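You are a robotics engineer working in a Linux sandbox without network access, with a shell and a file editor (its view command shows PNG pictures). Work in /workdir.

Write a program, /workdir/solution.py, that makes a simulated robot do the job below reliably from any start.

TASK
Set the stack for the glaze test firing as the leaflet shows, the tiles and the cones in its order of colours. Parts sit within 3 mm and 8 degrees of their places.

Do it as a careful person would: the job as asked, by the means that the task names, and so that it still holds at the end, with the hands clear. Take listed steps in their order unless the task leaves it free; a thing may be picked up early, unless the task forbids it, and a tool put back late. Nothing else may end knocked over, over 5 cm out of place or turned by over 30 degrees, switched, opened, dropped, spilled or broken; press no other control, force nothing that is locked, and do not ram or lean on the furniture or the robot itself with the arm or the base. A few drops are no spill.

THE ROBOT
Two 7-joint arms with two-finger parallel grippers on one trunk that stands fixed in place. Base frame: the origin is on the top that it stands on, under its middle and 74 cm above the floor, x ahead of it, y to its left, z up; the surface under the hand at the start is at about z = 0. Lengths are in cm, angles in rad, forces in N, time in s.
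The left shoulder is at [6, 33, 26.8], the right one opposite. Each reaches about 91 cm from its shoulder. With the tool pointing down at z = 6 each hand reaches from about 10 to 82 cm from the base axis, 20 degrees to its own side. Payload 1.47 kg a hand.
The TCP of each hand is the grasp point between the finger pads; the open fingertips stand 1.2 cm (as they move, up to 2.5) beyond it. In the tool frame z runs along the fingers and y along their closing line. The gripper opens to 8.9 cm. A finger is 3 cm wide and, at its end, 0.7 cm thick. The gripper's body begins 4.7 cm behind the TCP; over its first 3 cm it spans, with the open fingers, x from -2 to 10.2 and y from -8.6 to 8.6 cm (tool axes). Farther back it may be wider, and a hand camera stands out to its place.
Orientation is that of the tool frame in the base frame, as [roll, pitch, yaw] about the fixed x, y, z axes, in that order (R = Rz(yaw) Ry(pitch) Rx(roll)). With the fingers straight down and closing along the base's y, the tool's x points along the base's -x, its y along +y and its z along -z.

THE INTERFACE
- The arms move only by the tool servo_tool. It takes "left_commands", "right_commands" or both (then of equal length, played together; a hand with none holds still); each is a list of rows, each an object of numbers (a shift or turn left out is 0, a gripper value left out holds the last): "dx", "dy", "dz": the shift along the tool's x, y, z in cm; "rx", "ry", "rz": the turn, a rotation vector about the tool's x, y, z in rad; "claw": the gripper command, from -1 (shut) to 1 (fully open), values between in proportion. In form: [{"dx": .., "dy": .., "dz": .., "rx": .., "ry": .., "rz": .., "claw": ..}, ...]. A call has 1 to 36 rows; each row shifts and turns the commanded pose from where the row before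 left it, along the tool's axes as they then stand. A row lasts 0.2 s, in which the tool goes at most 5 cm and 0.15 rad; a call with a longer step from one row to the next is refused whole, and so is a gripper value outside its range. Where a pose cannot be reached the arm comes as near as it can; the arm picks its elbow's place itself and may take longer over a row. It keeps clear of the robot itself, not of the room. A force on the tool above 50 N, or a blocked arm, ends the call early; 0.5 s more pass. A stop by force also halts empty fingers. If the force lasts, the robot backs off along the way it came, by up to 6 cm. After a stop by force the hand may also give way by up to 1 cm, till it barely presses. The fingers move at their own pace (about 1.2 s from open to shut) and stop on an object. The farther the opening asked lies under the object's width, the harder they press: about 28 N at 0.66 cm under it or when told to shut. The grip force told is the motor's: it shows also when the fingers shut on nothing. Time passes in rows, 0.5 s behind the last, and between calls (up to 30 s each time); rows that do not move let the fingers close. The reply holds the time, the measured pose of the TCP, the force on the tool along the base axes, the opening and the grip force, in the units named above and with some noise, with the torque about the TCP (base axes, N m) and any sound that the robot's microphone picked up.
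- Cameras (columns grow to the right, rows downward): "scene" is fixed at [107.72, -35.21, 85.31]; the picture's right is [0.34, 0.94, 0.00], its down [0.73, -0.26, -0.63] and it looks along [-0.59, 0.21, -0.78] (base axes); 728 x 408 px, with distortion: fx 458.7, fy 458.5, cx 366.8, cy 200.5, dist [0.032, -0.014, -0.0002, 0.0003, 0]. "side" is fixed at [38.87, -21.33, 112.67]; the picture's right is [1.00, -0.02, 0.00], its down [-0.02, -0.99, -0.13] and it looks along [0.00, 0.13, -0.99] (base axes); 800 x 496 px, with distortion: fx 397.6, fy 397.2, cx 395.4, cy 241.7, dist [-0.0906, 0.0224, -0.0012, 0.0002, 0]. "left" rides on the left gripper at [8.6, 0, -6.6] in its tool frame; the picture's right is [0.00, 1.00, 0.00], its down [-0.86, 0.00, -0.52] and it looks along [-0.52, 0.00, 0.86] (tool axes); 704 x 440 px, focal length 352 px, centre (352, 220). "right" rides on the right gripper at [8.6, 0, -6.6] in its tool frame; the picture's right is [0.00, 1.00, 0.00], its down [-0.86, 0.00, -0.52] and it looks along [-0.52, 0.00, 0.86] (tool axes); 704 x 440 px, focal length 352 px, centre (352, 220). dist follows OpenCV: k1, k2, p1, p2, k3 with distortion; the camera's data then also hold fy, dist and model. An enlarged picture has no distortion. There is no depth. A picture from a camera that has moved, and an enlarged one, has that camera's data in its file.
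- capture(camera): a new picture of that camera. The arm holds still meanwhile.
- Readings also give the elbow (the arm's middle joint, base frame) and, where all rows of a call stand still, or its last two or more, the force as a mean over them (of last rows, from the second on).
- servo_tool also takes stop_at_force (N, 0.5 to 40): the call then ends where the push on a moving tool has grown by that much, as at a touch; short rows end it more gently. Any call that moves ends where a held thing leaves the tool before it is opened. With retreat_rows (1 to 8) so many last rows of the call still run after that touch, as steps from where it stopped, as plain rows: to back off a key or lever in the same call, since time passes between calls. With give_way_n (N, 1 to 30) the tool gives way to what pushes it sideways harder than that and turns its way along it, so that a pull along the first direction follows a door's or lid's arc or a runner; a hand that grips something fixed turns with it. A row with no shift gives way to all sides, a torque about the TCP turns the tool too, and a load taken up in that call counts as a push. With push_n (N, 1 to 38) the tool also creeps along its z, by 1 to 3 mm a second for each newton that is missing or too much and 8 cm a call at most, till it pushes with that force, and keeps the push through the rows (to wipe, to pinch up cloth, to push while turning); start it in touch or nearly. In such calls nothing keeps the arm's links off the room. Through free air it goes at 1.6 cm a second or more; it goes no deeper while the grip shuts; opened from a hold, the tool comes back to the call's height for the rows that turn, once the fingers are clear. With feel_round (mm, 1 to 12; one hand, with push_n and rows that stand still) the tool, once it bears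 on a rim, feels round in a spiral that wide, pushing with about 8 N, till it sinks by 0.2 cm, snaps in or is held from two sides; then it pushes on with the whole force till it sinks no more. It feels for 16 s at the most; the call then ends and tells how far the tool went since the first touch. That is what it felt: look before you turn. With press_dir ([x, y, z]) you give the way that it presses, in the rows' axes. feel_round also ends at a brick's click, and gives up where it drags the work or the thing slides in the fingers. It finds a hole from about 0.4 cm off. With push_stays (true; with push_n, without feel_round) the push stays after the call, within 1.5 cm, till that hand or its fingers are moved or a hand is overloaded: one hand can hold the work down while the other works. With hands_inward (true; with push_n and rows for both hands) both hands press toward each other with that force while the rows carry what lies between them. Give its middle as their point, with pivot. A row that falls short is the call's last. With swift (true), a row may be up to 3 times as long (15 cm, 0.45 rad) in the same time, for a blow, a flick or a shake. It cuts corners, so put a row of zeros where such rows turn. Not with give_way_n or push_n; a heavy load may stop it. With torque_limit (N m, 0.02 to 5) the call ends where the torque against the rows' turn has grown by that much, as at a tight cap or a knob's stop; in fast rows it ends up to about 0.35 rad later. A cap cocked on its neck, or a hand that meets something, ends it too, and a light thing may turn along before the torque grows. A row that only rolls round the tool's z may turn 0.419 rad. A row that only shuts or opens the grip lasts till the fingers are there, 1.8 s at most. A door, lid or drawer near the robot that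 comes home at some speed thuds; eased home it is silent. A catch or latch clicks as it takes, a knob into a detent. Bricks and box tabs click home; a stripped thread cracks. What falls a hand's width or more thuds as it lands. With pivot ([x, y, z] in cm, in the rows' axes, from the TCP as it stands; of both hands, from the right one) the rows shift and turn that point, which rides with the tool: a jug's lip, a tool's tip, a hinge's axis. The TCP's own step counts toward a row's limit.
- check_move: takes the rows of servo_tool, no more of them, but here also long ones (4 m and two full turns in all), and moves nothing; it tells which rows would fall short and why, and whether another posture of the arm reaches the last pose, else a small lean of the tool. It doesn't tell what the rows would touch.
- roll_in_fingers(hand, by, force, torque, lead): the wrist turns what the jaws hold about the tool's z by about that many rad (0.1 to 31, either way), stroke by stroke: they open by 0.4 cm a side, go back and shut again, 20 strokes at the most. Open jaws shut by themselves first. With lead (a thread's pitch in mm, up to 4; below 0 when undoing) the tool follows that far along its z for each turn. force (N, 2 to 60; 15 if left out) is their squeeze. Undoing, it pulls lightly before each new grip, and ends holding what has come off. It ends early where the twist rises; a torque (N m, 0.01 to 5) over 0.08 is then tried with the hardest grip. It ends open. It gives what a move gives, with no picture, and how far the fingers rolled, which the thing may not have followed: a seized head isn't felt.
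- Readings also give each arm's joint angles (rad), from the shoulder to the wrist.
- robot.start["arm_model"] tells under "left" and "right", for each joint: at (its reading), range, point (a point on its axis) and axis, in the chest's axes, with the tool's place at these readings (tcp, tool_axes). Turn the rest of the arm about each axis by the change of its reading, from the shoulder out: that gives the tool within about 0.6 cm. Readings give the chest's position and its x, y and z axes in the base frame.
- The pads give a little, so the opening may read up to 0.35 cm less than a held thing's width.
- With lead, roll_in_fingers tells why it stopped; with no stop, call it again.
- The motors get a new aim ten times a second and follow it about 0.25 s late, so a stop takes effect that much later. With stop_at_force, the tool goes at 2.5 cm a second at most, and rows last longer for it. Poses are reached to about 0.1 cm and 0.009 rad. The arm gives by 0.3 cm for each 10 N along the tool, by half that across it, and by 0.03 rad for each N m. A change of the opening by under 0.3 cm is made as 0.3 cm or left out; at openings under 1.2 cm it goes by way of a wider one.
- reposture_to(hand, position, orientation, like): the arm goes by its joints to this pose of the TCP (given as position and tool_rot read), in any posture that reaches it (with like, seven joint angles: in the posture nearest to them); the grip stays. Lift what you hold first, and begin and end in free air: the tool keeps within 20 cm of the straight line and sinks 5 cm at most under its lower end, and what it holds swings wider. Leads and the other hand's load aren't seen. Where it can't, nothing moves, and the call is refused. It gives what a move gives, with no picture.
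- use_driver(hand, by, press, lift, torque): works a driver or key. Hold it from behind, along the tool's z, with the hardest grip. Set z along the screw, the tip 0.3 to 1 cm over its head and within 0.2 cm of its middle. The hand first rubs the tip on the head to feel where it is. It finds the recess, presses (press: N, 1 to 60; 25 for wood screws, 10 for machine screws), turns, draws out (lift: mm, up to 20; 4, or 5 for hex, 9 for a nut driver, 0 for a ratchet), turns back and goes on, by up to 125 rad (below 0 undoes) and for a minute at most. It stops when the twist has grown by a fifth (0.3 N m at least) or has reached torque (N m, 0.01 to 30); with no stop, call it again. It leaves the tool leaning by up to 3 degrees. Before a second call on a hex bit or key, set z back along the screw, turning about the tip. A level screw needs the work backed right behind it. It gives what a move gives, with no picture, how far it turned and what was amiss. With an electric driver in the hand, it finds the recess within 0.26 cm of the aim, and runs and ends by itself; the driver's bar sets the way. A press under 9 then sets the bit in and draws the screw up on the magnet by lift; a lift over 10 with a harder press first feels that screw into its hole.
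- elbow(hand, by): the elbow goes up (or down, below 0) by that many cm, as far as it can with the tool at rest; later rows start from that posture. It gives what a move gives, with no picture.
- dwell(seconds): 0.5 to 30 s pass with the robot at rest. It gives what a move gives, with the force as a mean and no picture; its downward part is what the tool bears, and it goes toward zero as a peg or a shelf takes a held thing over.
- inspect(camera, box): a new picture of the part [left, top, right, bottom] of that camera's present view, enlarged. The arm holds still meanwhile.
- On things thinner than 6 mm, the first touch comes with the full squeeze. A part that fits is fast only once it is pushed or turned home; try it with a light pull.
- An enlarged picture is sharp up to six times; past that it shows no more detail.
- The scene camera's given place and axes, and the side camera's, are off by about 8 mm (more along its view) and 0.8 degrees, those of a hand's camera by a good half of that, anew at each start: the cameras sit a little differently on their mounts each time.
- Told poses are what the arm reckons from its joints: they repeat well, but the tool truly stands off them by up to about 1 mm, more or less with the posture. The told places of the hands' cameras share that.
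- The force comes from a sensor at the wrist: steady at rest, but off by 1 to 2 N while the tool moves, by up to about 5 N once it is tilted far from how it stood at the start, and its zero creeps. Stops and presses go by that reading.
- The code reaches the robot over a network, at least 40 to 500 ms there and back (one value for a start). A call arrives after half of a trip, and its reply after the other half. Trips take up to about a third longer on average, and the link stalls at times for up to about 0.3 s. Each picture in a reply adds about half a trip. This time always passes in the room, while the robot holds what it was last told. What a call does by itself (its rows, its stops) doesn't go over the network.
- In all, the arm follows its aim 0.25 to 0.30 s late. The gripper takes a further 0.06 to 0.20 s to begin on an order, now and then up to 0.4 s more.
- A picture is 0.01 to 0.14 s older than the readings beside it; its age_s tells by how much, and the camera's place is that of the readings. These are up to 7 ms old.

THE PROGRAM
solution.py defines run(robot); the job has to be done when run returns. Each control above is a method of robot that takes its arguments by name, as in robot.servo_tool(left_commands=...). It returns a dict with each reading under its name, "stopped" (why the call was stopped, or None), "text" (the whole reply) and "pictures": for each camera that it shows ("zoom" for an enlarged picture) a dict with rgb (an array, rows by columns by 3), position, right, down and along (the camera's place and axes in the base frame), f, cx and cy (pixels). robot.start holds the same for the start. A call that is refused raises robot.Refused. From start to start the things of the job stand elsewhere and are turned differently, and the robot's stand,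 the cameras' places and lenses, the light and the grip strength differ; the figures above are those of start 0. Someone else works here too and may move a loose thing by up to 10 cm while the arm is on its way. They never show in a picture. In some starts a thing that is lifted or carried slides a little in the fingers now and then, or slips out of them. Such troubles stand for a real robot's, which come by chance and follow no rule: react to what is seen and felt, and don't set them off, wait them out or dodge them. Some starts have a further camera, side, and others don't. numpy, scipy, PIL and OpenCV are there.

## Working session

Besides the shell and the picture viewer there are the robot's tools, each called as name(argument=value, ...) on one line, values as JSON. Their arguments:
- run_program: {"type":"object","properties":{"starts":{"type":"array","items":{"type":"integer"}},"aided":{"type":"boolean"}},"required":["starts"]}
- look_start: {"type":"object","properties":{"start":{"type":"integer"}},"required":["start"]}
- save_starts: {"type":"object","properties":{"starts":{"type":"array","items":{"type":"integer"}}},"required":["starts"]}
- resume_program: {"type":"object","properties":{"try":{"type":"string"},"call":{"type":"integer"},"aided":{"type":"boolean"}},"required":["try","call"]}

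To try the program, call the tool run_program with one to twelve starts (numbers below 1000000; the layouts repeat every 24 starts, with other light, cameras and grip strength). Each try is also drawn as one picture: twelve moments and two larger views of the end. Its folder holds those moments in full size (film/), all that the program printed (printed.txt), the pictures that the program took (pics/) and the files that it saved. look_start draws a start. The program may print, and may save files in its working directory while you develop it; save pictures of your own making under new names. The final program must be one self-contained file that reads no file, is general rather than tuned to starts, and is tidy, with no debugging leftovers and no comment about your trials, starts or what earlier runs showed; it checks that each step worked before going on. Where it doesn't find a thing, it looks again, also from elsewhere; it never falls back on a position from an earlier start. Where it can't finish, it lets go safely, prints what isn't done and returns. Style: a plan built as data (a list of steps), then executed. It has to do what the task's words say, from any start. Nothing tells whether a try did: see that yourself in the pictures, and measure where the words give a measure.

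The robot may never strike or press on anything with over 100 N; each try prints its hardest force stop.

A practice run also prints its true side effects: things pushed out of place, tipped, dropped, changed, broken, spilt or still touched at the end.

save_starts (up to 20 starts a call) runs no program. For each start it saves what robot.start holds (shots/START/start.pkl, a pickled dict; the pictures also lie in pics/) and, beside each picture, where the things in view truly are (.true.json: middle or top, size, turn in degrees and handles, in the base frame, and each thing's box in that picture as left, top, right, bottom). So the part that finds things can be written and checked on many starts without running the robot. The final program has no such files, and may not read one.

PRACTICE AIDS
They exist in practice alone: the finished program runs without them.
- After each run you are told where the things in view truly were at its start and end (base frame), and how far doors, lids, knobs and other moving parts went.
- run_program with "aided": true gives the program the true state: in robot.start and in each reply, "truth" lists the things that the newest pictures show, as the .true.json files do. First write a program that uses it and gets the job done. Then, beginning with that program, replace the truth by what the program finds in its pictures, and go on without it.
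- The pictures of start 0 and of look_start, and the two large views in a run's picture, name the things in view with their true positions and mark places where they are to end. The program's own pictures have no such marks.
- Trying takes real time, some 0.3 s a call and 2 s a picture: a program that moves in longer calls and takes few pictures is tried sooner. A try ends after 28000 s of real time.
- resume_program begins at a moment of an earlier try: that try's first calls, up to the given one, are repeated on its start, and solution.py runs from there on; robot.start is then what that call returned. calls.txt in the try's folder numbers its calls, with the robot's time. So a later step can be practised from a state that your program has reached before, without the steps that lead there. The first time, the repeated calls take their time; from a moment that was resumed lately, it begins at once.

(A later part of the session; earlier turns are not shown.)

```bash
cd /workdir && wc -l src/*.py && cat src/00_head.py src/10_geometry.py src/30_parts.py
```

```text
    29 src/00_head.py
   119 src/10_geometry.py
   169 src/20_arm.py
   123 src/30_parts.py
   154 src/40_view.py
   257 src/45_fit.py
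   199 src/50_space.py
   140 src/55_grips.py
   104 src/60_rig.py
    58 src/65_table.py
   316 src/70_bench.py
   178 src/75_planner.py
   270 src/80_handler.py
   164 src/99_run.py
  2280 total
"""Sets the stack for the glaze test firing, as the leaflet shows it.

The hand cameras survey the table and are calibrated on the marked shelf. Each part is
then found again from close by, gripped, measured in the fingers, set down under a force
guard and checked in a last picture. Lengths are in cm, angles in rad; a pose is a 4 x 4
matrix in the base frame.
"""
import copy
import functools
import itertools
from collections import namedtuple

import cv2
import numpy as np
from scipy.ndimage import gaussian_filter1d
from scipy.spatial import ConvexHull, cKDTree
from scipy.spatial.transform import Rotation

HANDS = ("left", "right")


def other_hand(hand):
    return HANDS[hand == "left"]


class Trouble(Exception):
    """A step did not go as planned."""


# ---------------------------------------------------------------------------- geometry

def spin(axis, angle):
    """Rotation matrices about the x (0), y (1) or z (2) axis, for an array of angles."""
    angle = np.asarray(angle, float)
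    i, j = (axis + 1) % 3, (axis + 2) % 3
    matrix = np.zeros(angle.shape + (3, 3))
    matrix[..., axis, axis] = 1
    matrix[..., i, i] = matrix[..., j, j] = np.cos(angle)
    matrix[..., j, i] = np.sin(angle)
    matrix[..., i, j] = -matrix[..., j, i]
    return matrix


def frame(rotation=np.eye(3), position=(0, 0, 0)):
    """Poses from rotations and positions."""
    rotation, position = np.asarray(rotation, float), np.asarray(position, float)
    pose = np.zeros(np.broadcast_shapes(rotation.shape[:-2], position.shape[:-1]) + (4, 4))
    pose[..., :3, :3], pose[..., :3, 3], pose[..., 3, 3] = rotation, position, 1
    return pose


def at(x=0.0, y=0.0, z=0.0, yaw=0.0):
    """An upright pose."""
    return frame(spin(2, yaw), (x, y, z))


def twist(six):
    """The pose for a shift and a rotation vector."""
    return frame(cv2.Rodrigues(np.array(six[3:], float))[0], six[:3])


def inverse(pose):
    return np.linalg.inv(pose)


def apply(pose, points):
    """Points (n, 3) carried by poses (..., 4, 4), as (..., n, 3)."""
    return points @ np.swapaxes(pose[..., :3, :3], -1, -2) + pose[..., None, :3, 3]


def rotation_vector(rotation):
    vectors = Rotation.from_matrix(rotation.reshape(-1, 3, 3)).as_rotvec()
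    return vectors.reshape(rotation.shape[:-1])


def yaw_of(pose):
    return np.arctan2(pose[1, 0], pose[0, 0])


def wrap(angle, period=2 * np.pi):
    return (angle + period / 2) % period - period / 2


def length(vectors):
    return np.linalg.norm(vectors, axis=-1)


def gap(a, b):
    """The distance and the angle between poses."""
    trace = np.sum(a[..., :3, :3] * b[..., :3, :3], axis=(-1, -2))
    return length(a[..., :3, 3] - b[..., :3, 3]), np.arccos(np.clip((trace - 1) / 2, -1, 1))


def between(a, b, share):
    """The pose that share of the way from a to b."""
    turn = rotation_vector(np.swapaxes(a[..., :3, :3], -1, -2) @ b[..., :3, :3])
    part = Rotation.from_rotvec(turn.reshape(-1, 3) * share).as_matrix()
    return frame(a[..., :3, :3] @ part.reshape(turn.shape + (3,)),
                 a[..., :3, 3] + share * (b[..., :3, 3] - a[..., :3, 3]))


def pointing(yaw, tilt=0.0, roll=0.0):
    """Tool axes, fingers down, the hand camera facing yaw; tilt swings the fingers that way."""
    return spin(2, yaw) @ spin(1, -np.asarray(tilt)) @ spin(0, roll) @ np.diag([-1.0, 1, -1])


def ring(radius, z, x=0.0, y=0.0, corners=32, start=0.0):
    angles = start + np.arange(corners) * 2 * np.pi / corners
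    return np.c_[x + radius * np.cos(angles), y + radius * np.sin(angles), np.full(corners, z)]


def cylinder(radius, bottom, top, **shape):
    return np.vstack([ring(radius, bottom, **shape), ring(radius, top, **shape)])


def box(xs, ys, zs):
    return np.array(list(itertools.product(xs, ys, zs)), float)


def slab(size_x, size_y, zs, x=0.0):
    return box((x - size_x / 2, x + size_x / 2), (-size_y / 2, size_y / 2), zs)


class Solid:
    """A convex solid, kept as its corners and the planes of its faces."""

    def __init__(self, corners, planes=None):
        if planes is None:
            planes = np.unique(ConvexHull(corners).equations.round(5), axis=0)
        self.corners, self.planes = corners, planes
        self.low, self.high = corners.min(0), corners.max(0)

    def moved(self, pose):
        return Solid(apply(pose, self.corners), self.planes @ inverse(pose))

    def distance(self, points):
        """How far the points lie outside (never too much), negative inside."""
        return (self.planes[:, :3] @ points.T + self.planes[:, 3:]).max(0)

    def hides(self, eye, points, grown=0.0):
        """Whether the line from the eye to each point passes through the solid."""
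        near = (self.planes[:, :3] @ eye + self.planes[:, 3] - grown)[:, None]
        slope = self.planes[:, :3] @ (points - eye).T
        slope[np.abs(slope) < 1e-9] = 1e-9
        cross = -near / slope
        return np.where(slope < 0, cross, 0).max(0) < np.where(slope > 0, cross, 1).min(0).clip(max=1)


# --------------------------------------------------------------------------- the things

# Points along the edges of convex patches: the edge's direction, its two faces, and the
# middle, number and colour of its patch.
Edges = namedtuple("Edges", "points lines faces middles patches colours")


def edges_of(patches):
    rows = []
    for number, (colour, corners) in enumerate(patches):
        middle = corners.mean(0)
        if np.ptp(corners[:, 2]) == 0:
            corners = np.vstack([corners, middle - (0, 0, 0.002)])
        hull = ConvexHull(corners)
        spacing = max(0.25, np.ptp(corners, axis=0).max() / 40)
        for face, k in itertools.product(range(len(hull.simplices)), range(3)):
            faces = hull.equations[[face, hull.neighbors[face, k]]]
            if face < hull.neighbors[face, k] and faces[0, :3] @ faces[1, :3] < 0.9995:
                a, b = corners[np.delete(hull.simplices[face], k)]
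                count = max(1, round(length(b - a) / spacing))
                rows += [(a + (b - a) * (n + 0.5) / count, (b - a) / length(b - a), faces, middle,
                          number, colour or "") for n in range(count)]
    return Edges(*map(np.array, zip(*rows)))


# Where the jaws take a thing: a point between the pads, its width there along y, and how
# much worse this is than the best place.
Hold = namedtuple("Hold", "point width cost", defaults=[0])


class Kind:
    """The shape of a thing, with its origin in the middle of its foot.

    pieces and marks are (colour, corners), and bulk is what takes up room if the pieces do
    not. turns counts the turns about z that leave it the same (0: it is round); stands is its
    pose before the job.
    """

    def __init__(self, name, pieces, marks=(), turns=2, holds=(), stands=at(), count=1, bulk=()):
        self.name, self.turns, self.holds = name, turns, holds
        self.stands, self.count = stands, count
        self.solids = [Solid(corners) for corners in bulk or [corners for _, corners in pieces]]
        self.edges = edges_of([*pieces, *marks])
        self.corners = np.vstack([corners for _, corners in pieces])
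        self.height = self.corners[:, 2].max()
        self.middle = np.array([0, 0, self.height / 2])
        self.radius = length(self.corners - self.middle).max()
        self.patches = [(colour, corners) for colour, corners in (*pieces, *marks) if colour]


class Thing:
    """A thing of some kind at a pose."""

    def __init__(self, kind, pose):
        self.kind, self.pose = kind, pose

    @property
    def middle(self):
        return self.pose[:3, :3] @ self.kind.middle + self.pose[:3, 3]

    @property
    def solids(self):
        return [solid.moved(self.pose) for solid in self.kind.solids]


def solids_of(things):
    return [solid for thing in things for solid in thing.solids]


def triangle(side, z, x=0.0, y=0.0):
    return ring(side / np.sqrt(3), z, x, y, corners=3, start=np.pi / 2)


BAR = (0.0, -0.2)
DOTS = [(0.0, 6.2), (-8.3, -6.2), (8.3, -6.2)]
SLOTS = [(-4.9, 0.0), (0.0, 0.0), (4.9, 0.0)]
SOCKETS = [(-3.2, -0.27), (0.0, -0.27), (3.2, -0.27)]

BOTTOM_SHELF = Kind(
    "bottom shelf", [(None, slab(22, 18, (0, 1.6)))],
    [("white", slab(22, 18, (1.6,))), ("tan", slab(15.4, 3.8, (1.6,)) + (*BAR, 0))]
    + [("tan", ring(1.8, 1.6, x, y)) for x, y in DOTS], turns=1)
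TOP_SHELF = Kind(
    "top shelf", [(None, slab(20.5, 16, (0, 0.9)))], [("white", slab(20.5, 16, (0.9,)))],
    stands=at(z=2.8))
SETTER = Kind(
    "setter", [("cream", slab(15, 3.4, (0, 2)))],
    [(None, slab(3.7, 0.9, (2.0,), x)) for x, _ in SLOTS],
    holds=[Hold((x, 0, 1.45), 3.4, abs(x)) for x in (0, -2.5, 2.5, -5, 5)])
TILES = {colour: Kind(
    f"{colour} tile", [(colour, slab(3.55, 0.77, (2.15, 5.95))), (None, slab(3.55, 0.77, (0, 2.15)))],
    holds=[Hold((0, 0, 3.9), 0.8)], stands=at(z=0.6)) for colour in ("red", "green", "blue")}
PROP = Kind(
    "prop", [("cream", cylinder(1.5, 0, 5)), (None, cylinder(0.72, 5, 5.85))], turns=0,
    holds=[Hold((0, 0, 3.5), 3.0)], count=3)
EXTENSION = Kind(
    "extension", [("tan", cylinder(1.5, 0, 2.8))], [(None, ring(0.78, 2.8))], turns=0,
    holds=[Hold((0, 0, 1.6), 3.0), Hold((0, 0, 2.2), 3.0, 4)], count=3)
PLAQUE = Kind(
    "plaque", [("orange", slab(10.5, 3.6, (0, 1.6)))],
    [(None, triangle(2.04, 1.6, x, y)) for x, y in SOCKETS], turns=1,
    holds=[Hold((x, 0, 1.35), 3.6, abs(x)) for x in (0, -2, 2, -4, 4)])
CONES = {colour: Kind(
    f"{colour} cone", [(colour, np.vstack([triangle(1.8, 0), triangle(1.8, 2.5), triangle(0.7, 6)]))],
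    turns=3, holds=[Hold((0, 0.26, 2.55), 1.56), Hold((0, 0.2, 3.7), 1.35, 25)]) for colour in ("yellow", "pink", "grey")}
CUP = Kind(
    "cup", [("teal", np.vstack([ring(2.49, 0), ring(2.72, 5.4)]))], [(None, ring(2.28, 5.4))], turns=0,
    holds=[Hold((0, 0, 3.2), 5.4)])
# How deep a part sinks into or onto the one that takes it.
SINKS = {EXTENSION: 0.85, **dict.fromkeys(TILES.values(), 1.4), **dict.fromkeys(CONES.values(), 1.1)}
RACK = Kind("tile rack", [("brown", slab(18, 4.5, (0, 1.9)))])
CONE_STAND = Kind("cone stand", [("brown", slab(13, 3.8, (0, 2.3)))])
SHELF_REST = Kind("shelf rest", [("brown", slab(9.4, 10.2, (0, 2.8)))])
SHEET = np.array([(x, y, z) for x in (-21.05, 21.05) for y, z in ((0, 0.45), (15.05, 26.55))])
LEAFLET = Kind(
    "leaflet", [("white", np.vstack([SHEET, SHEET.mean(0) + (0, 0.01, 0)]))], turns=1,
    bulk=[np.vstack([SHEET, box((-21, 21), (0, 20), (0,))])])
# The sheet's axes from its top left corner, and where on it the tiles and cones are drawn.
SHEET_AXES = frame(spin(0, -2.094), SHEET[1])
DRAWN_TILES = [(24.4, 6.0), (26.0, 6.35), (27.6, 6.65)]
DRAWN_CONES = [(16.4, 23.3), (17.4, 23.45), (18.45, 23.6)]
```

```bash
cd /workdir && cat src/80_handler.py src/99_run.py
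```

```text
# ------------------------------------------------------------- picking up and setting down

TOUCH = 4.0             # N; a guarded move ends at this force
HOVER = 1.0             # the last look is taken this far above where a part first touches
# Where a part that sits on a rim is tried next: along the camera's view, and across it.
HOPS = [(0, 0), (0.2, 0), (-0.2, 0), (0.1, 0.2), (-0.1, -0.2), (0.4, 0), (-0.4, 0), (-0.1, 0.2), (0.1, -0.2)]


class Place(namedtuple("Place", "base offset")):
    """Where a part is to stand: in the axes of the thing under it, or else on the table."""

    @property
    def pose(self):
        return self.base.pose @ self.offset if self.base else self.offset


class Lost(Trouble):
    """A thing is not where it was thought to be."""

    def __init__(self, thing, message):
        super().__init__(f"the {thing.kind.name} {message}")
        self.thing = thing


def aligned(kind, pose, like):
    """The pose, turned by that symmetry of the kind which brings it nearest to another pose."""
    poses = pose @ symmetries(kind, 360)
    return poses[gap(poses, like)[1].argmin()]


class Handler:
    """Picks parts up and sets them down, guided by the hand cameras."""

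    def __init__(self, bench):
        self.bench, self.rig = bench, bench.rig
        self.looks = {}     # how the thing in each hand last showed to that hand's camera

    def reach(self, hand, poses, pace=1.5, guard=None):
        """Moves the tool through the poses, and checks that it gets there."""
        for _ in range(3):
            stopped = self.rig.glide(hand, poses, pace, guard)
            if stopped:
                raise Trouble(f"the {hand} hand was stopped: {stopped}")
            if self.rig.on_aim(hand):
                return
            poses = poses[-1:]
        distance, angle = gap(self.rig.tool(hand), poses[-1])
        if distance > 0.4 or angle > 0.05:
            raise Trouble(f"the {hand} hand falls short")

    def withdraw(self, hand):
        """Takes a hand that is among the things back to where it has room."""
        space, tool = self.bench.space_now(hand), self.rig.tool(hand)
        if space.hand_room(tool[None])[0] < TRAVEL_ROOM - 0.5:
            ways = np.array([[at(z=up * n) @ tool @ at(z=-back * n) for n in range(1, 7)]
                             for up, back in ((1.3, 0), (0, 1.3), (0.9, 0.9))])
            self.rig.glide(hand, max(ways, key=lambda way: space.hand_room(way).sum()), 1.0)

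    def track(self, thing, views):
        """Measures a thing again in views from close by; if it fits badly, also looks round about."""
        others = self.bench.others(thing)
        turns = [-0.15, 0, 0.15] if thing.kind.turns in (1, 2) else [0]
        score, found = search(thing.kind, thing.pose, views, others, 1.5, turns)
        support = settle(found, views, others)
        note("  track", thing.kind.name, round(score, 2), round(support.share, 2), support.count, (found.pose - thing.pose)[:2, 3].round(2), off(found))  #D
        if support.share < 0.6 or gap(found.pose, thing.pose)[0] > 0.8:
            area = self.bench.table.area(0.5, thing.middle, 13)
            stand = at(*-thing.pose[:2, 3]) @ thing.pose
            for rival in find(thing.kind, [stand], views, others, area):
                better = settle(rival, views, others)
                note("  rival", round(better.share, 2), better.count, (rival.pose - thing.pose)[:2, 3].round(2), off(rival))  #D
                if better.share > support.share + 0.05:
                    score, found, support = 1, rival, better
        if score < 0.2 or support.share < 0.4:
            raise Lost(thing, "is not where it was")
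        thing.pose = aligned(thing.kind, found.pose, thing.pose)

    def refine(self, thing, views):
        """Fits a thing that is known to within a few millimetres, as far as the views show it."""
        before = thing.pose  #D
        support = fit([thing], views, self.bench.things, {thing: on_table(thing, 0.2, 0.05)}, (0.4, 0.2, 0.15))[thing]
        note("  refine", thing.kind.name, round(support.share, 2), support.count, (thing.pose - before)[:2, 3].round(2), off(thing))  #D
        return support

    def open_view(self, eye):
        """A view in which what the hands hold hides nothing."""
        view = self.rig.view(eye)
        view.screens = self.rig.screens(loaded=False)
        return view

    def memorise(self, hand):
        """Notes how a thing that has just been gripped shows to the hand's camera."""
        view, load, (seen,) = self.open_view(hand), self.rig.loads[hand], self.rig.carried([hand])
        across = freedom((0.02, 0.15, 0.02, 0.01, 0, 0.02), inverse(load.pose))
        support = fit([seen], [view], self.bench.things, {seen: across}, (0.3, 0.15, 0.15))[seen]
        d = inverse(self.rig.tool(hand)) @ seen.pose @ inverse(load.pose)  #D
        note("  memorise", round(support.share, 2), support.count, d[:3, 3].round(2), rotation_vector(d[:3, :3]).round(3), off(seen))  #D
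        load.pose = inverse(self.rig.tool(hand)) @ seen.pose
        self.looks[hand] = as_seen(seen, view, self.bench.things)

    def look(self, hand, eye):
        """Takes a view with a hand's camera, and measures in it how far a load has slid."""
        view, load, (held,) = self.open_view(eye), self.rig.loads[hand], self.rig.carried([hand])
        kind, tool = self.looks[hand] if eye == hand else load.kind, self.rig.tool(hand)
        down = np.arctan2(tool[2, 0], -tool[2, 2])
        sliding = freedom((0.1 if eye == hand else 1, 0.05, 0.8, 0.01, 0.1, 0.02),
                          inverse(load.pose) @ frame(spin(1, -down)))
        trials = [(0, 0 * sliding, (0.15,))] * (eye == hand)
        trials += [(drop, sliding, (0.8, 0.5, 0.3, 0.15, 0.15)) for drop in (0, 0.6, 1.2)]
        results = []
        for drop, spread, reaches in trials:
            seen = Thing(kind, tool @ frame(spin(1, -down)) @ at(z=drop) @ frame(spin(1, down)) @ load.pose)
            share = fit([seen], [view], self.bench.things, {seen: spread}, reaches)[seen].share
            results.append((share + 0.02 * (not spread.any()), seen.pose))
        share, held.pose = max(results, key=lambda result: result[0])
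        d = inverse(tool) @ held.pose @ inverse(load.pose)  #D
        note("  in hand", [round(r[0], 2) for r in results], d[:3, 3].round(2), rotation_vector(d[:3, :3]).round(3), off(held))  #D
        load.pose = inverse(tool) @ held.pose
        view.screens = self.rig.screens()
        return view

    def check_hold(self, hand, grip):
        width = self.rig.width(hand)
        if not -0.5 < width - grip.width < 0.3:
            raise Trouble(f"the jaws stand {width:.1f} cm apart on the {self.rig.loads[hand].kind.name}")

    def grasp(self, thing, leg):
        """Goes to a thing and grips it.

        Returns how far it stood off the planned station, or None if that has to be planned anew.
        """
        hand, station = leg.hand, leg.station
        planned, views = thing.pose, []
        self.rig.jaws(hand, station.opening)
        self.bench.go(leg)
        for poses, pace, guard in ((station.empty[-2:0:-1], 1.5, None), (station.empty[:1], 0.3, TOUCH + 2)):
            views.append(self.rig.view(hand))
            self.track(thing, views[-1:])
            shift = thing.pose @ inverse(planned)
            distance, angle = gap(thing.pose, planned)
            room = self.bench.space_now(hand).hand_room(shift @ station.empty).min()
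            if distance > 1.5 or angle > 0.2 or room < 0:
                note("  replan", distance, angle, room)  #D
                self.reach(hand, [station.empty[-1]])
                return None
            self.reach(hand, shift @ poses, pace, guard)
        miss = (inverse(self.rig.tool(hand)) @ shift @ station.empty[0])[:3, 3]
        self.rig.jaws(hand, 0)
        self.bench.things.remove(thing)
        thing.pose = at(miss[0], 0, miss[2]) @ inverse(station.grip.tool)
        self.rig.loads[hand] = thing
        note("  gripped", self.rig.width(hand), self.rig.readings[hand + "_finger_force"], miss.round(2), self.rig.readings[hand + "_contact_force"])  #D
        if not station.grip.wedge:
            self.check_hold(hand, station.grip)
        if thing.kind is not TOP_SHELF:
            self.memorise(hand)
        return shift

    def pick(self, thing, leg):
        """Goes to a thing, grips it and lifts it. Returns False if that has to be planned anew."""
        shift = self.grasp(thing, leg)
        if shift is not None:
            self.reach(leg.hand, shift @ leg.station.loaded[1:], 0.8)
            self.check_hold(leg.hand, leg.station.grip)
        return shift is not None

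    def nudge(self, thing, leg, place, riders):
        """Grips a thing that stands nearly at its place and slides it there, with what stands in it."""
        hand = leg.hand
        offsets = [inverse(thing.pose) @ rider.pose for rider in riders]
        if self.grasp(thing, leg) is not None:
            pose = self.rig.tool(hand) @ thing.pose
            shift = aligned(thing.kind, place.pose, pose) @ inverse(pose)
            goal = at(*apply(shift, pose[None, :3, 3])[0, :2], pose[2, 3] + 0.05, yaw_of(shift) + yaw_of(pose))
            self.reach(hand, [goal @ inverse(thing.pose)], 0.1, 2 * TOUCH)
            self.release(leg, place)
            for rider, offset in zip(riders, offsets):
                rider.pose = thing.pose @ offset

    def eye_for(self, hand, place):
        """The hand whose camera shows what a hand holds; for the shelf, the other one goes to look."""
        if self.rig.loads[hand].kind is not TOP_SHELF:
            return hand
        things = self.rig.carried([hand]) + ([place.base] if place else [])
        if not self.bench.look_at(things, (24, 38), [other_hand(hand)]):
            raise Trouble("the free hand gets no view of the shelf")
        return other_hand(hand)

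    def put(self, leg, place):
        """Carries the load along a leg, sets it down at a place and lets go."""
        hand, station = leg.hand, leg.station
        load, views = self.rig.loads[hand], []
        planned, sink = station.loaded[0] @ load.pose, SINKS.get(load.kind, 0) * bool(place.base)

        def target(height):
            return at(z=height) @ aligned(load.kind, place.pose, planned) @ inverse(load.pose)

        self.bench.go(leg)
        self.check_hold(hand, station.grip)
        eye = self.eye_for(hand, place)
        for n in range(4):
            views.append(self.look(hand, eye))
            if place.base:
                self.refine(place.base, views)
            way = [] if n else list(target(0) @ inverse(station.loaded[0]) @ station.loaded[-2:0:-1])
            miss = (target(0) @ load.pose - self.rig.tool(hand) @ load.pose)[:2, 3]
            note("  hover", n, miss.round(2))  #D
            if n and length(miss) < 0.15:
                break
            if self.rig.glide(hand, way + [target(sink + HOVER)], 1.0, 2 * TOUCH):
                self.reach(hand, [at(z=HOVER) @ self.rig.tool(hand)])
            self.check_hold(hand, station.grip)
        if eye != hand:
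            self.bench.clear_for(hand, [station.posture, station.empty_posture])
        across = at(yaw=np.arctan2(-target(0)[0, 1], target(0)[1, 1]))
        for hop in HOPS if sink else HOPS[:1]:
            aside = at(*across[:2, :2] @ hop)
            stopped = self.rig.glide(hand, [aside @ target(sink + 0.4), aside @ target(-0.35)], 0.12, TOUCH)
            high = (self.rig.tool(hand) @ load.pose - place.pose)[2, 3]
            note("  down", hop, round(high, 2), bool(stopped), self.rig.readings[hand + "_contact_force"])  #D
            self.check_hold(hand, station.grip)
            if high < 0.5:
                break
            self.reach(hand, [aside @ target(max(sink, high) + 0.4)], 0.3)
        else:
            raise Trouble(f"the {load.kind.name} does not go down")
        self.release(leg, place)

    def release(self, leg, place):
        """Lets go of a load that stands at the height of its place, and takes the hand away."""
        hand, station = leg.hand, leg.station
        load = self.rig.loads[hand]
        self.let_go(hand, station.opening)
        load.pose = at(*load.pose[:2, 3], place.pose[2, 3], yaw_of(load.pose))
        self.reach(hand, self.rig.tool(hand) @ inverse(station.empty[0]) @ station.empty[1:], 1.0)

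    def let_go(self, hand, opening):
        load = self.rig.loads[hand]
        load.pose = self.rig.tool(hand) @ load.pose
        self.rig.loads[hand] = None
        self.bench.things.append(load)
        self.rig.jaws(hand, opening)

    def hand_over(self, leg, station):
        """Brings the shelf to where the other hand takes it at its station. Returns that hand."""
        giver, taker = leg.hand, other_hand(leg.hand)
        shelf = self.rig.loads[giver]
        self.bench.go(leg)
        self.reach(giver, leg.station.loaded[-2::-1])
        self.look(giver, self.eye_for(giver, None))
        planned = station.loaded[0] @ inverse(station.grip.tool)
        pose = aligned(TOP_SHELF, self.rig.tool(giver) @ shelf.pose, planned)
        shift = pose @ inverse(planned)
        self.rig.jaws(taker, station.opening + 1)
        self.bench.travel(taker, [station.empty_posture])
        self.reach(taker, shift @ station.empty[-2:0:-1])
        self.reach(taker, [shift @ station.empty[0]], 0.4, TOUCH + 2)
        self.rig.jaws(taker, 0)
        note("  both", self.rig.width(taker), self.rig.readings[taker + "_contact_force"])  #D
        if abs(self.rig.width(taker) - station.grip.width) > 0.4:
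            self.rig.jaws(taker, station.opening + 1)
            self.reach(taker, shift @ station.empty[1:])
            raise Trouble("the other hand did not get hold of the shelf")
        shelf.pose = inverse(self.rig.tool(taker)) @ pose
        self.rig.loads[giver], self.rig.loads[taker] = None, shelf
        self.rig.jaws(giver, station.opening + 1)
        self.reach(giver, self.rig.tool(giver) @ inverse(leg.station.empty[0]) @ leg.station.empty[1:])
        return taker


# ------------------------------------------------------------------------------- the job

# A part, the step whose part it stands on, and its pose in that part's axes.
Set = namedtuple("Set", "name kind base offset")
# A look from all round at the parts of some steps, after which those that are off are set again.
Check = namedtuple("Check", "name steps")
NEAR_ENOUGH = (0.16, 0.05)      # a part that is farther off or more turned than this is corrected
ALLOWED = (0.27, 0.12)


def make_plan(tiles, cones):
    """The leaflet's steps, with the tiles and cones in its order of colours."""
    lower = [
        Set("setter", SETTER, "bottom shelf", at(*BAR, 1.6)),
        *(Set(kind.name, kind, "setter", at(*slot, 0.6)) for kind, slot in zip(tiles, SLOTS)),
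        *(Set(f"prop {n}", PROP, "bottom shelf", at(*dot, 1.6)) for n, dot in enumerate(DOTS, 1)),
        *(Set(f"extension {n}", EXTENSION, f"prop {n}", at(z=5.0)) for n in (1, 2, 3)),
    ]
    upper = [
        Set("top shelf", TOP_SHELF, "bottom shelf", at(z=9.4)),
        Set("plaque", PLAQUE, "top shelf", at(-2.0, -3.6, 0.9)),
        *(Set(kind.name, kind, "plaque", at(*socket, 0.5)) for kind, socket in zip(cones, SOCKETS)),
        Set("cup", CUP, "top shelf", at(2.0, 3.0, 0.9)),
    ]
    return [*lower, Check("check of the lower level", lower), *upper, Check("check of the upper level", upper)]


class Job:
    """Works through the plan."""

    def __init__(self, bench, plan):
        self.bench, self.rig, self.handler = bench, bench.rig, Handler(bench)
        self.steps = {step.name: step for step in plan if isinstance(step, Set)}
        self.parts = {"bottom shelf": bench.of_kind(BOTTOM_SHELF)[0]}

    def place(self, step):
        return Place(self.parts[step.base], step.offset)

    def miss(self, step):
        """How far a step's part is off its place, and how far turned."""
        pose = self.parts[step.name].pose
        return np.array(gap(aligned(step.kind, self.place(step).pose, pose), pose))

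    def deliver(self, hand):
        """Sets what a hand holds down at its destination. Returns the hand that did."""
        thing, place = self.rig.loads[hand], self.destination
        for _ in range(4):
            planner = Planner(self.bench, thing)
            leg = planner.delivery(hand, self.grip, place.pose, self.rig.posture(hand))
            if leg:
                note(" put", hand, round(leg.station.cost), len(leg.route))  #D
                self.handler.put(leg, place)
                return hand
            if thing.kind is not TOP_SHELF:
                break
            pose, leg, station = planner.handover(hand, self.grip, place.pose)
            note(" handover", pose[:3, 3])  #D
            hand, self.grip = self.handler.hand_over(leg, station), station.grip
        raise Trouble(f"no way to set the {thing.kind.name} down")

    def move(self, thing, place):
        """Makes one transfer of a thing toward its place."""
        if thing not in self.rig.loads.values():
            goal = place.pose
            transfer = Planner(self.bench, thing).transfer(goal)
            if not transfer:
                raise Trouble(f"no way to reach the {thing.kind.name}")
            note("STEP", thing.kind.name, transfer.leg.hand, round(transfer.leg.station.cost), "direct" if transfer.goal is goal else transfer.goal[:3, 3])  #D
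            self.grip = transfer.leg.station.grip._replace(askew=0)
            self.destination = place if transfer.goal is goal else Place(None, transfer.goal)
            if not self.handler.pick(thing, transfer.leg):
                return
        hand = self.deliver(next(hand for hand in HANDS if self.rig.loads[hand] is thing))
        self.verify(thing, self.destination.base, hand)

    def verify(self, thing, base, hand):
        """Measures a thing that a hand has just left, and the thing under it."""
        things = [thing, base] if base else [thing]
        view = self.bench.look_at(things, (24, 36)) if thing.kind is TOP_SHELF else self.rig.view(hand)
        if not view or self.handler.refine(thing, [view]).share < 0.4:
            raise Lost(thing, "does not stand where it was set")
        if base and thing.kind is not EXTENSION:
            self.handler.refine(base, [view])
        elif base:
            base.pose = at(*thing.pose[:2, 3], base.pose[2, 3])

    def nudge(self, step):
        thing = self.parts[step.name]
        transfer = Planner(self.bench, thing).pickup(None)
        if not transfer:
            raise Trouble(f"no way to reach the {step.name}")
        riders = [part for name, part in self.parts.items() if name in self.steps
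                  and self.steps[name].base == step.name and self.miss(self.steps[name])[0] < 1]
        note("NUDGE", step.name, self.miss(step).round(2), transfer.leg.hand)  #D
        self.handler.nudge(thing, transfer.leg, self.place(step), riders)
        self.verify(thing, self.place(step).base, transfer.leg.hand)

    def recover(self, trouble):
        """Gets the hands clear after a trouble, and finds again what has gone astray."""
        lost = [trouble.thing] if isinstance(trouble, Lost) else []
        for hand in HANDS:
            load = self.rig.loads[hand]
            if load and self.rig.width(hand) < 0.3:
                load.pose, self.rig.loads[hand] = self.rig.tool(hand) @ load.pose, None
                lost.append(load)
            self.handler.withdraw(hand)
        for thing in lost:
            self.bench.relocate(thing)

    def set(self, step):
        """Works on a step until its part is at its place."""
        if step.name not in self.parts:
            loose = [thing for thing in self.bench.of_kind(step.kind) if thing not in self.parts.values()]
            self.parts[step.name] = min(loose, key=lambda thing: length(thing.middle - self.parts[step.base].middle))
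        thing, corrections = self.parts[step.name], 0
        for _ in range(8):
            held = thing in self.rig.loads.values()
            miss = np.array([np.inf, 0]) if held else self.miss(step)
            if (miss < (ALLOWED if corrections > 1 or step.kind in SINKS else NEAR_ENOUGH)).all():
                return
            try:
                close = (miss < (1, 0.3)).all()
                corrections += close
                if close and step.kind not in (TOP_SHELF, *SINKS):
                    self.nudge(step)
                else:
                    self.move(thing, self.place(step))
                if thing not in self.rig.loads.values(): note("DONE", step.name, self.miss(step).round(2))  #D
            except Trouble as trouble:
                print(f"{step.name}: {trouble}.")
                self.recover(trouble)
        raise Trouble(f"the {step.name} is not set")

    def check(self, check):
        """Measures the parts of some steps from all round, and sets those again that are off."""
        names = ["bottom shelf", *(step.name for step in check.steps)]
        things = [self.parts[name] for name in names]
        yaws = yaw_of(things[0].pose) + np.pi / 4 + np.arange(4) * np.pi / 2
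        views = list(filter(None, (self.bench.look_at(things, (24, 36), yaw=yaw) for yaw in yaws)))
        note("CHECK", len(views))  #D
        for thing in things:
            self.handler.refine(thing, views)
        note("  misses", [(step.name, *self.miss(step).round(2)) for step in check.steps])  #D
        for step in check.steps:
            self.set(step)

    def do(self, step):
        if isinstance(step, Check):
            self.check(step)
        else:
            self.set(step)
            if step.kind in SINKS:
                self.set(self.steps[step.base])


def run(robot):
    bench = Bench(Rig(robot))
    bench.survey()
    plan = make_plan(bench.read_order(TILES, DRAWN_TILES), bench.read_order(CONES, DRAWN_CONES))
    dump(bench)  #D
    job = Job(bench, plan)
    for step in plan:
        job.do(step)
        dump(bench, f"after_{step.name}.pkl")  #D
```

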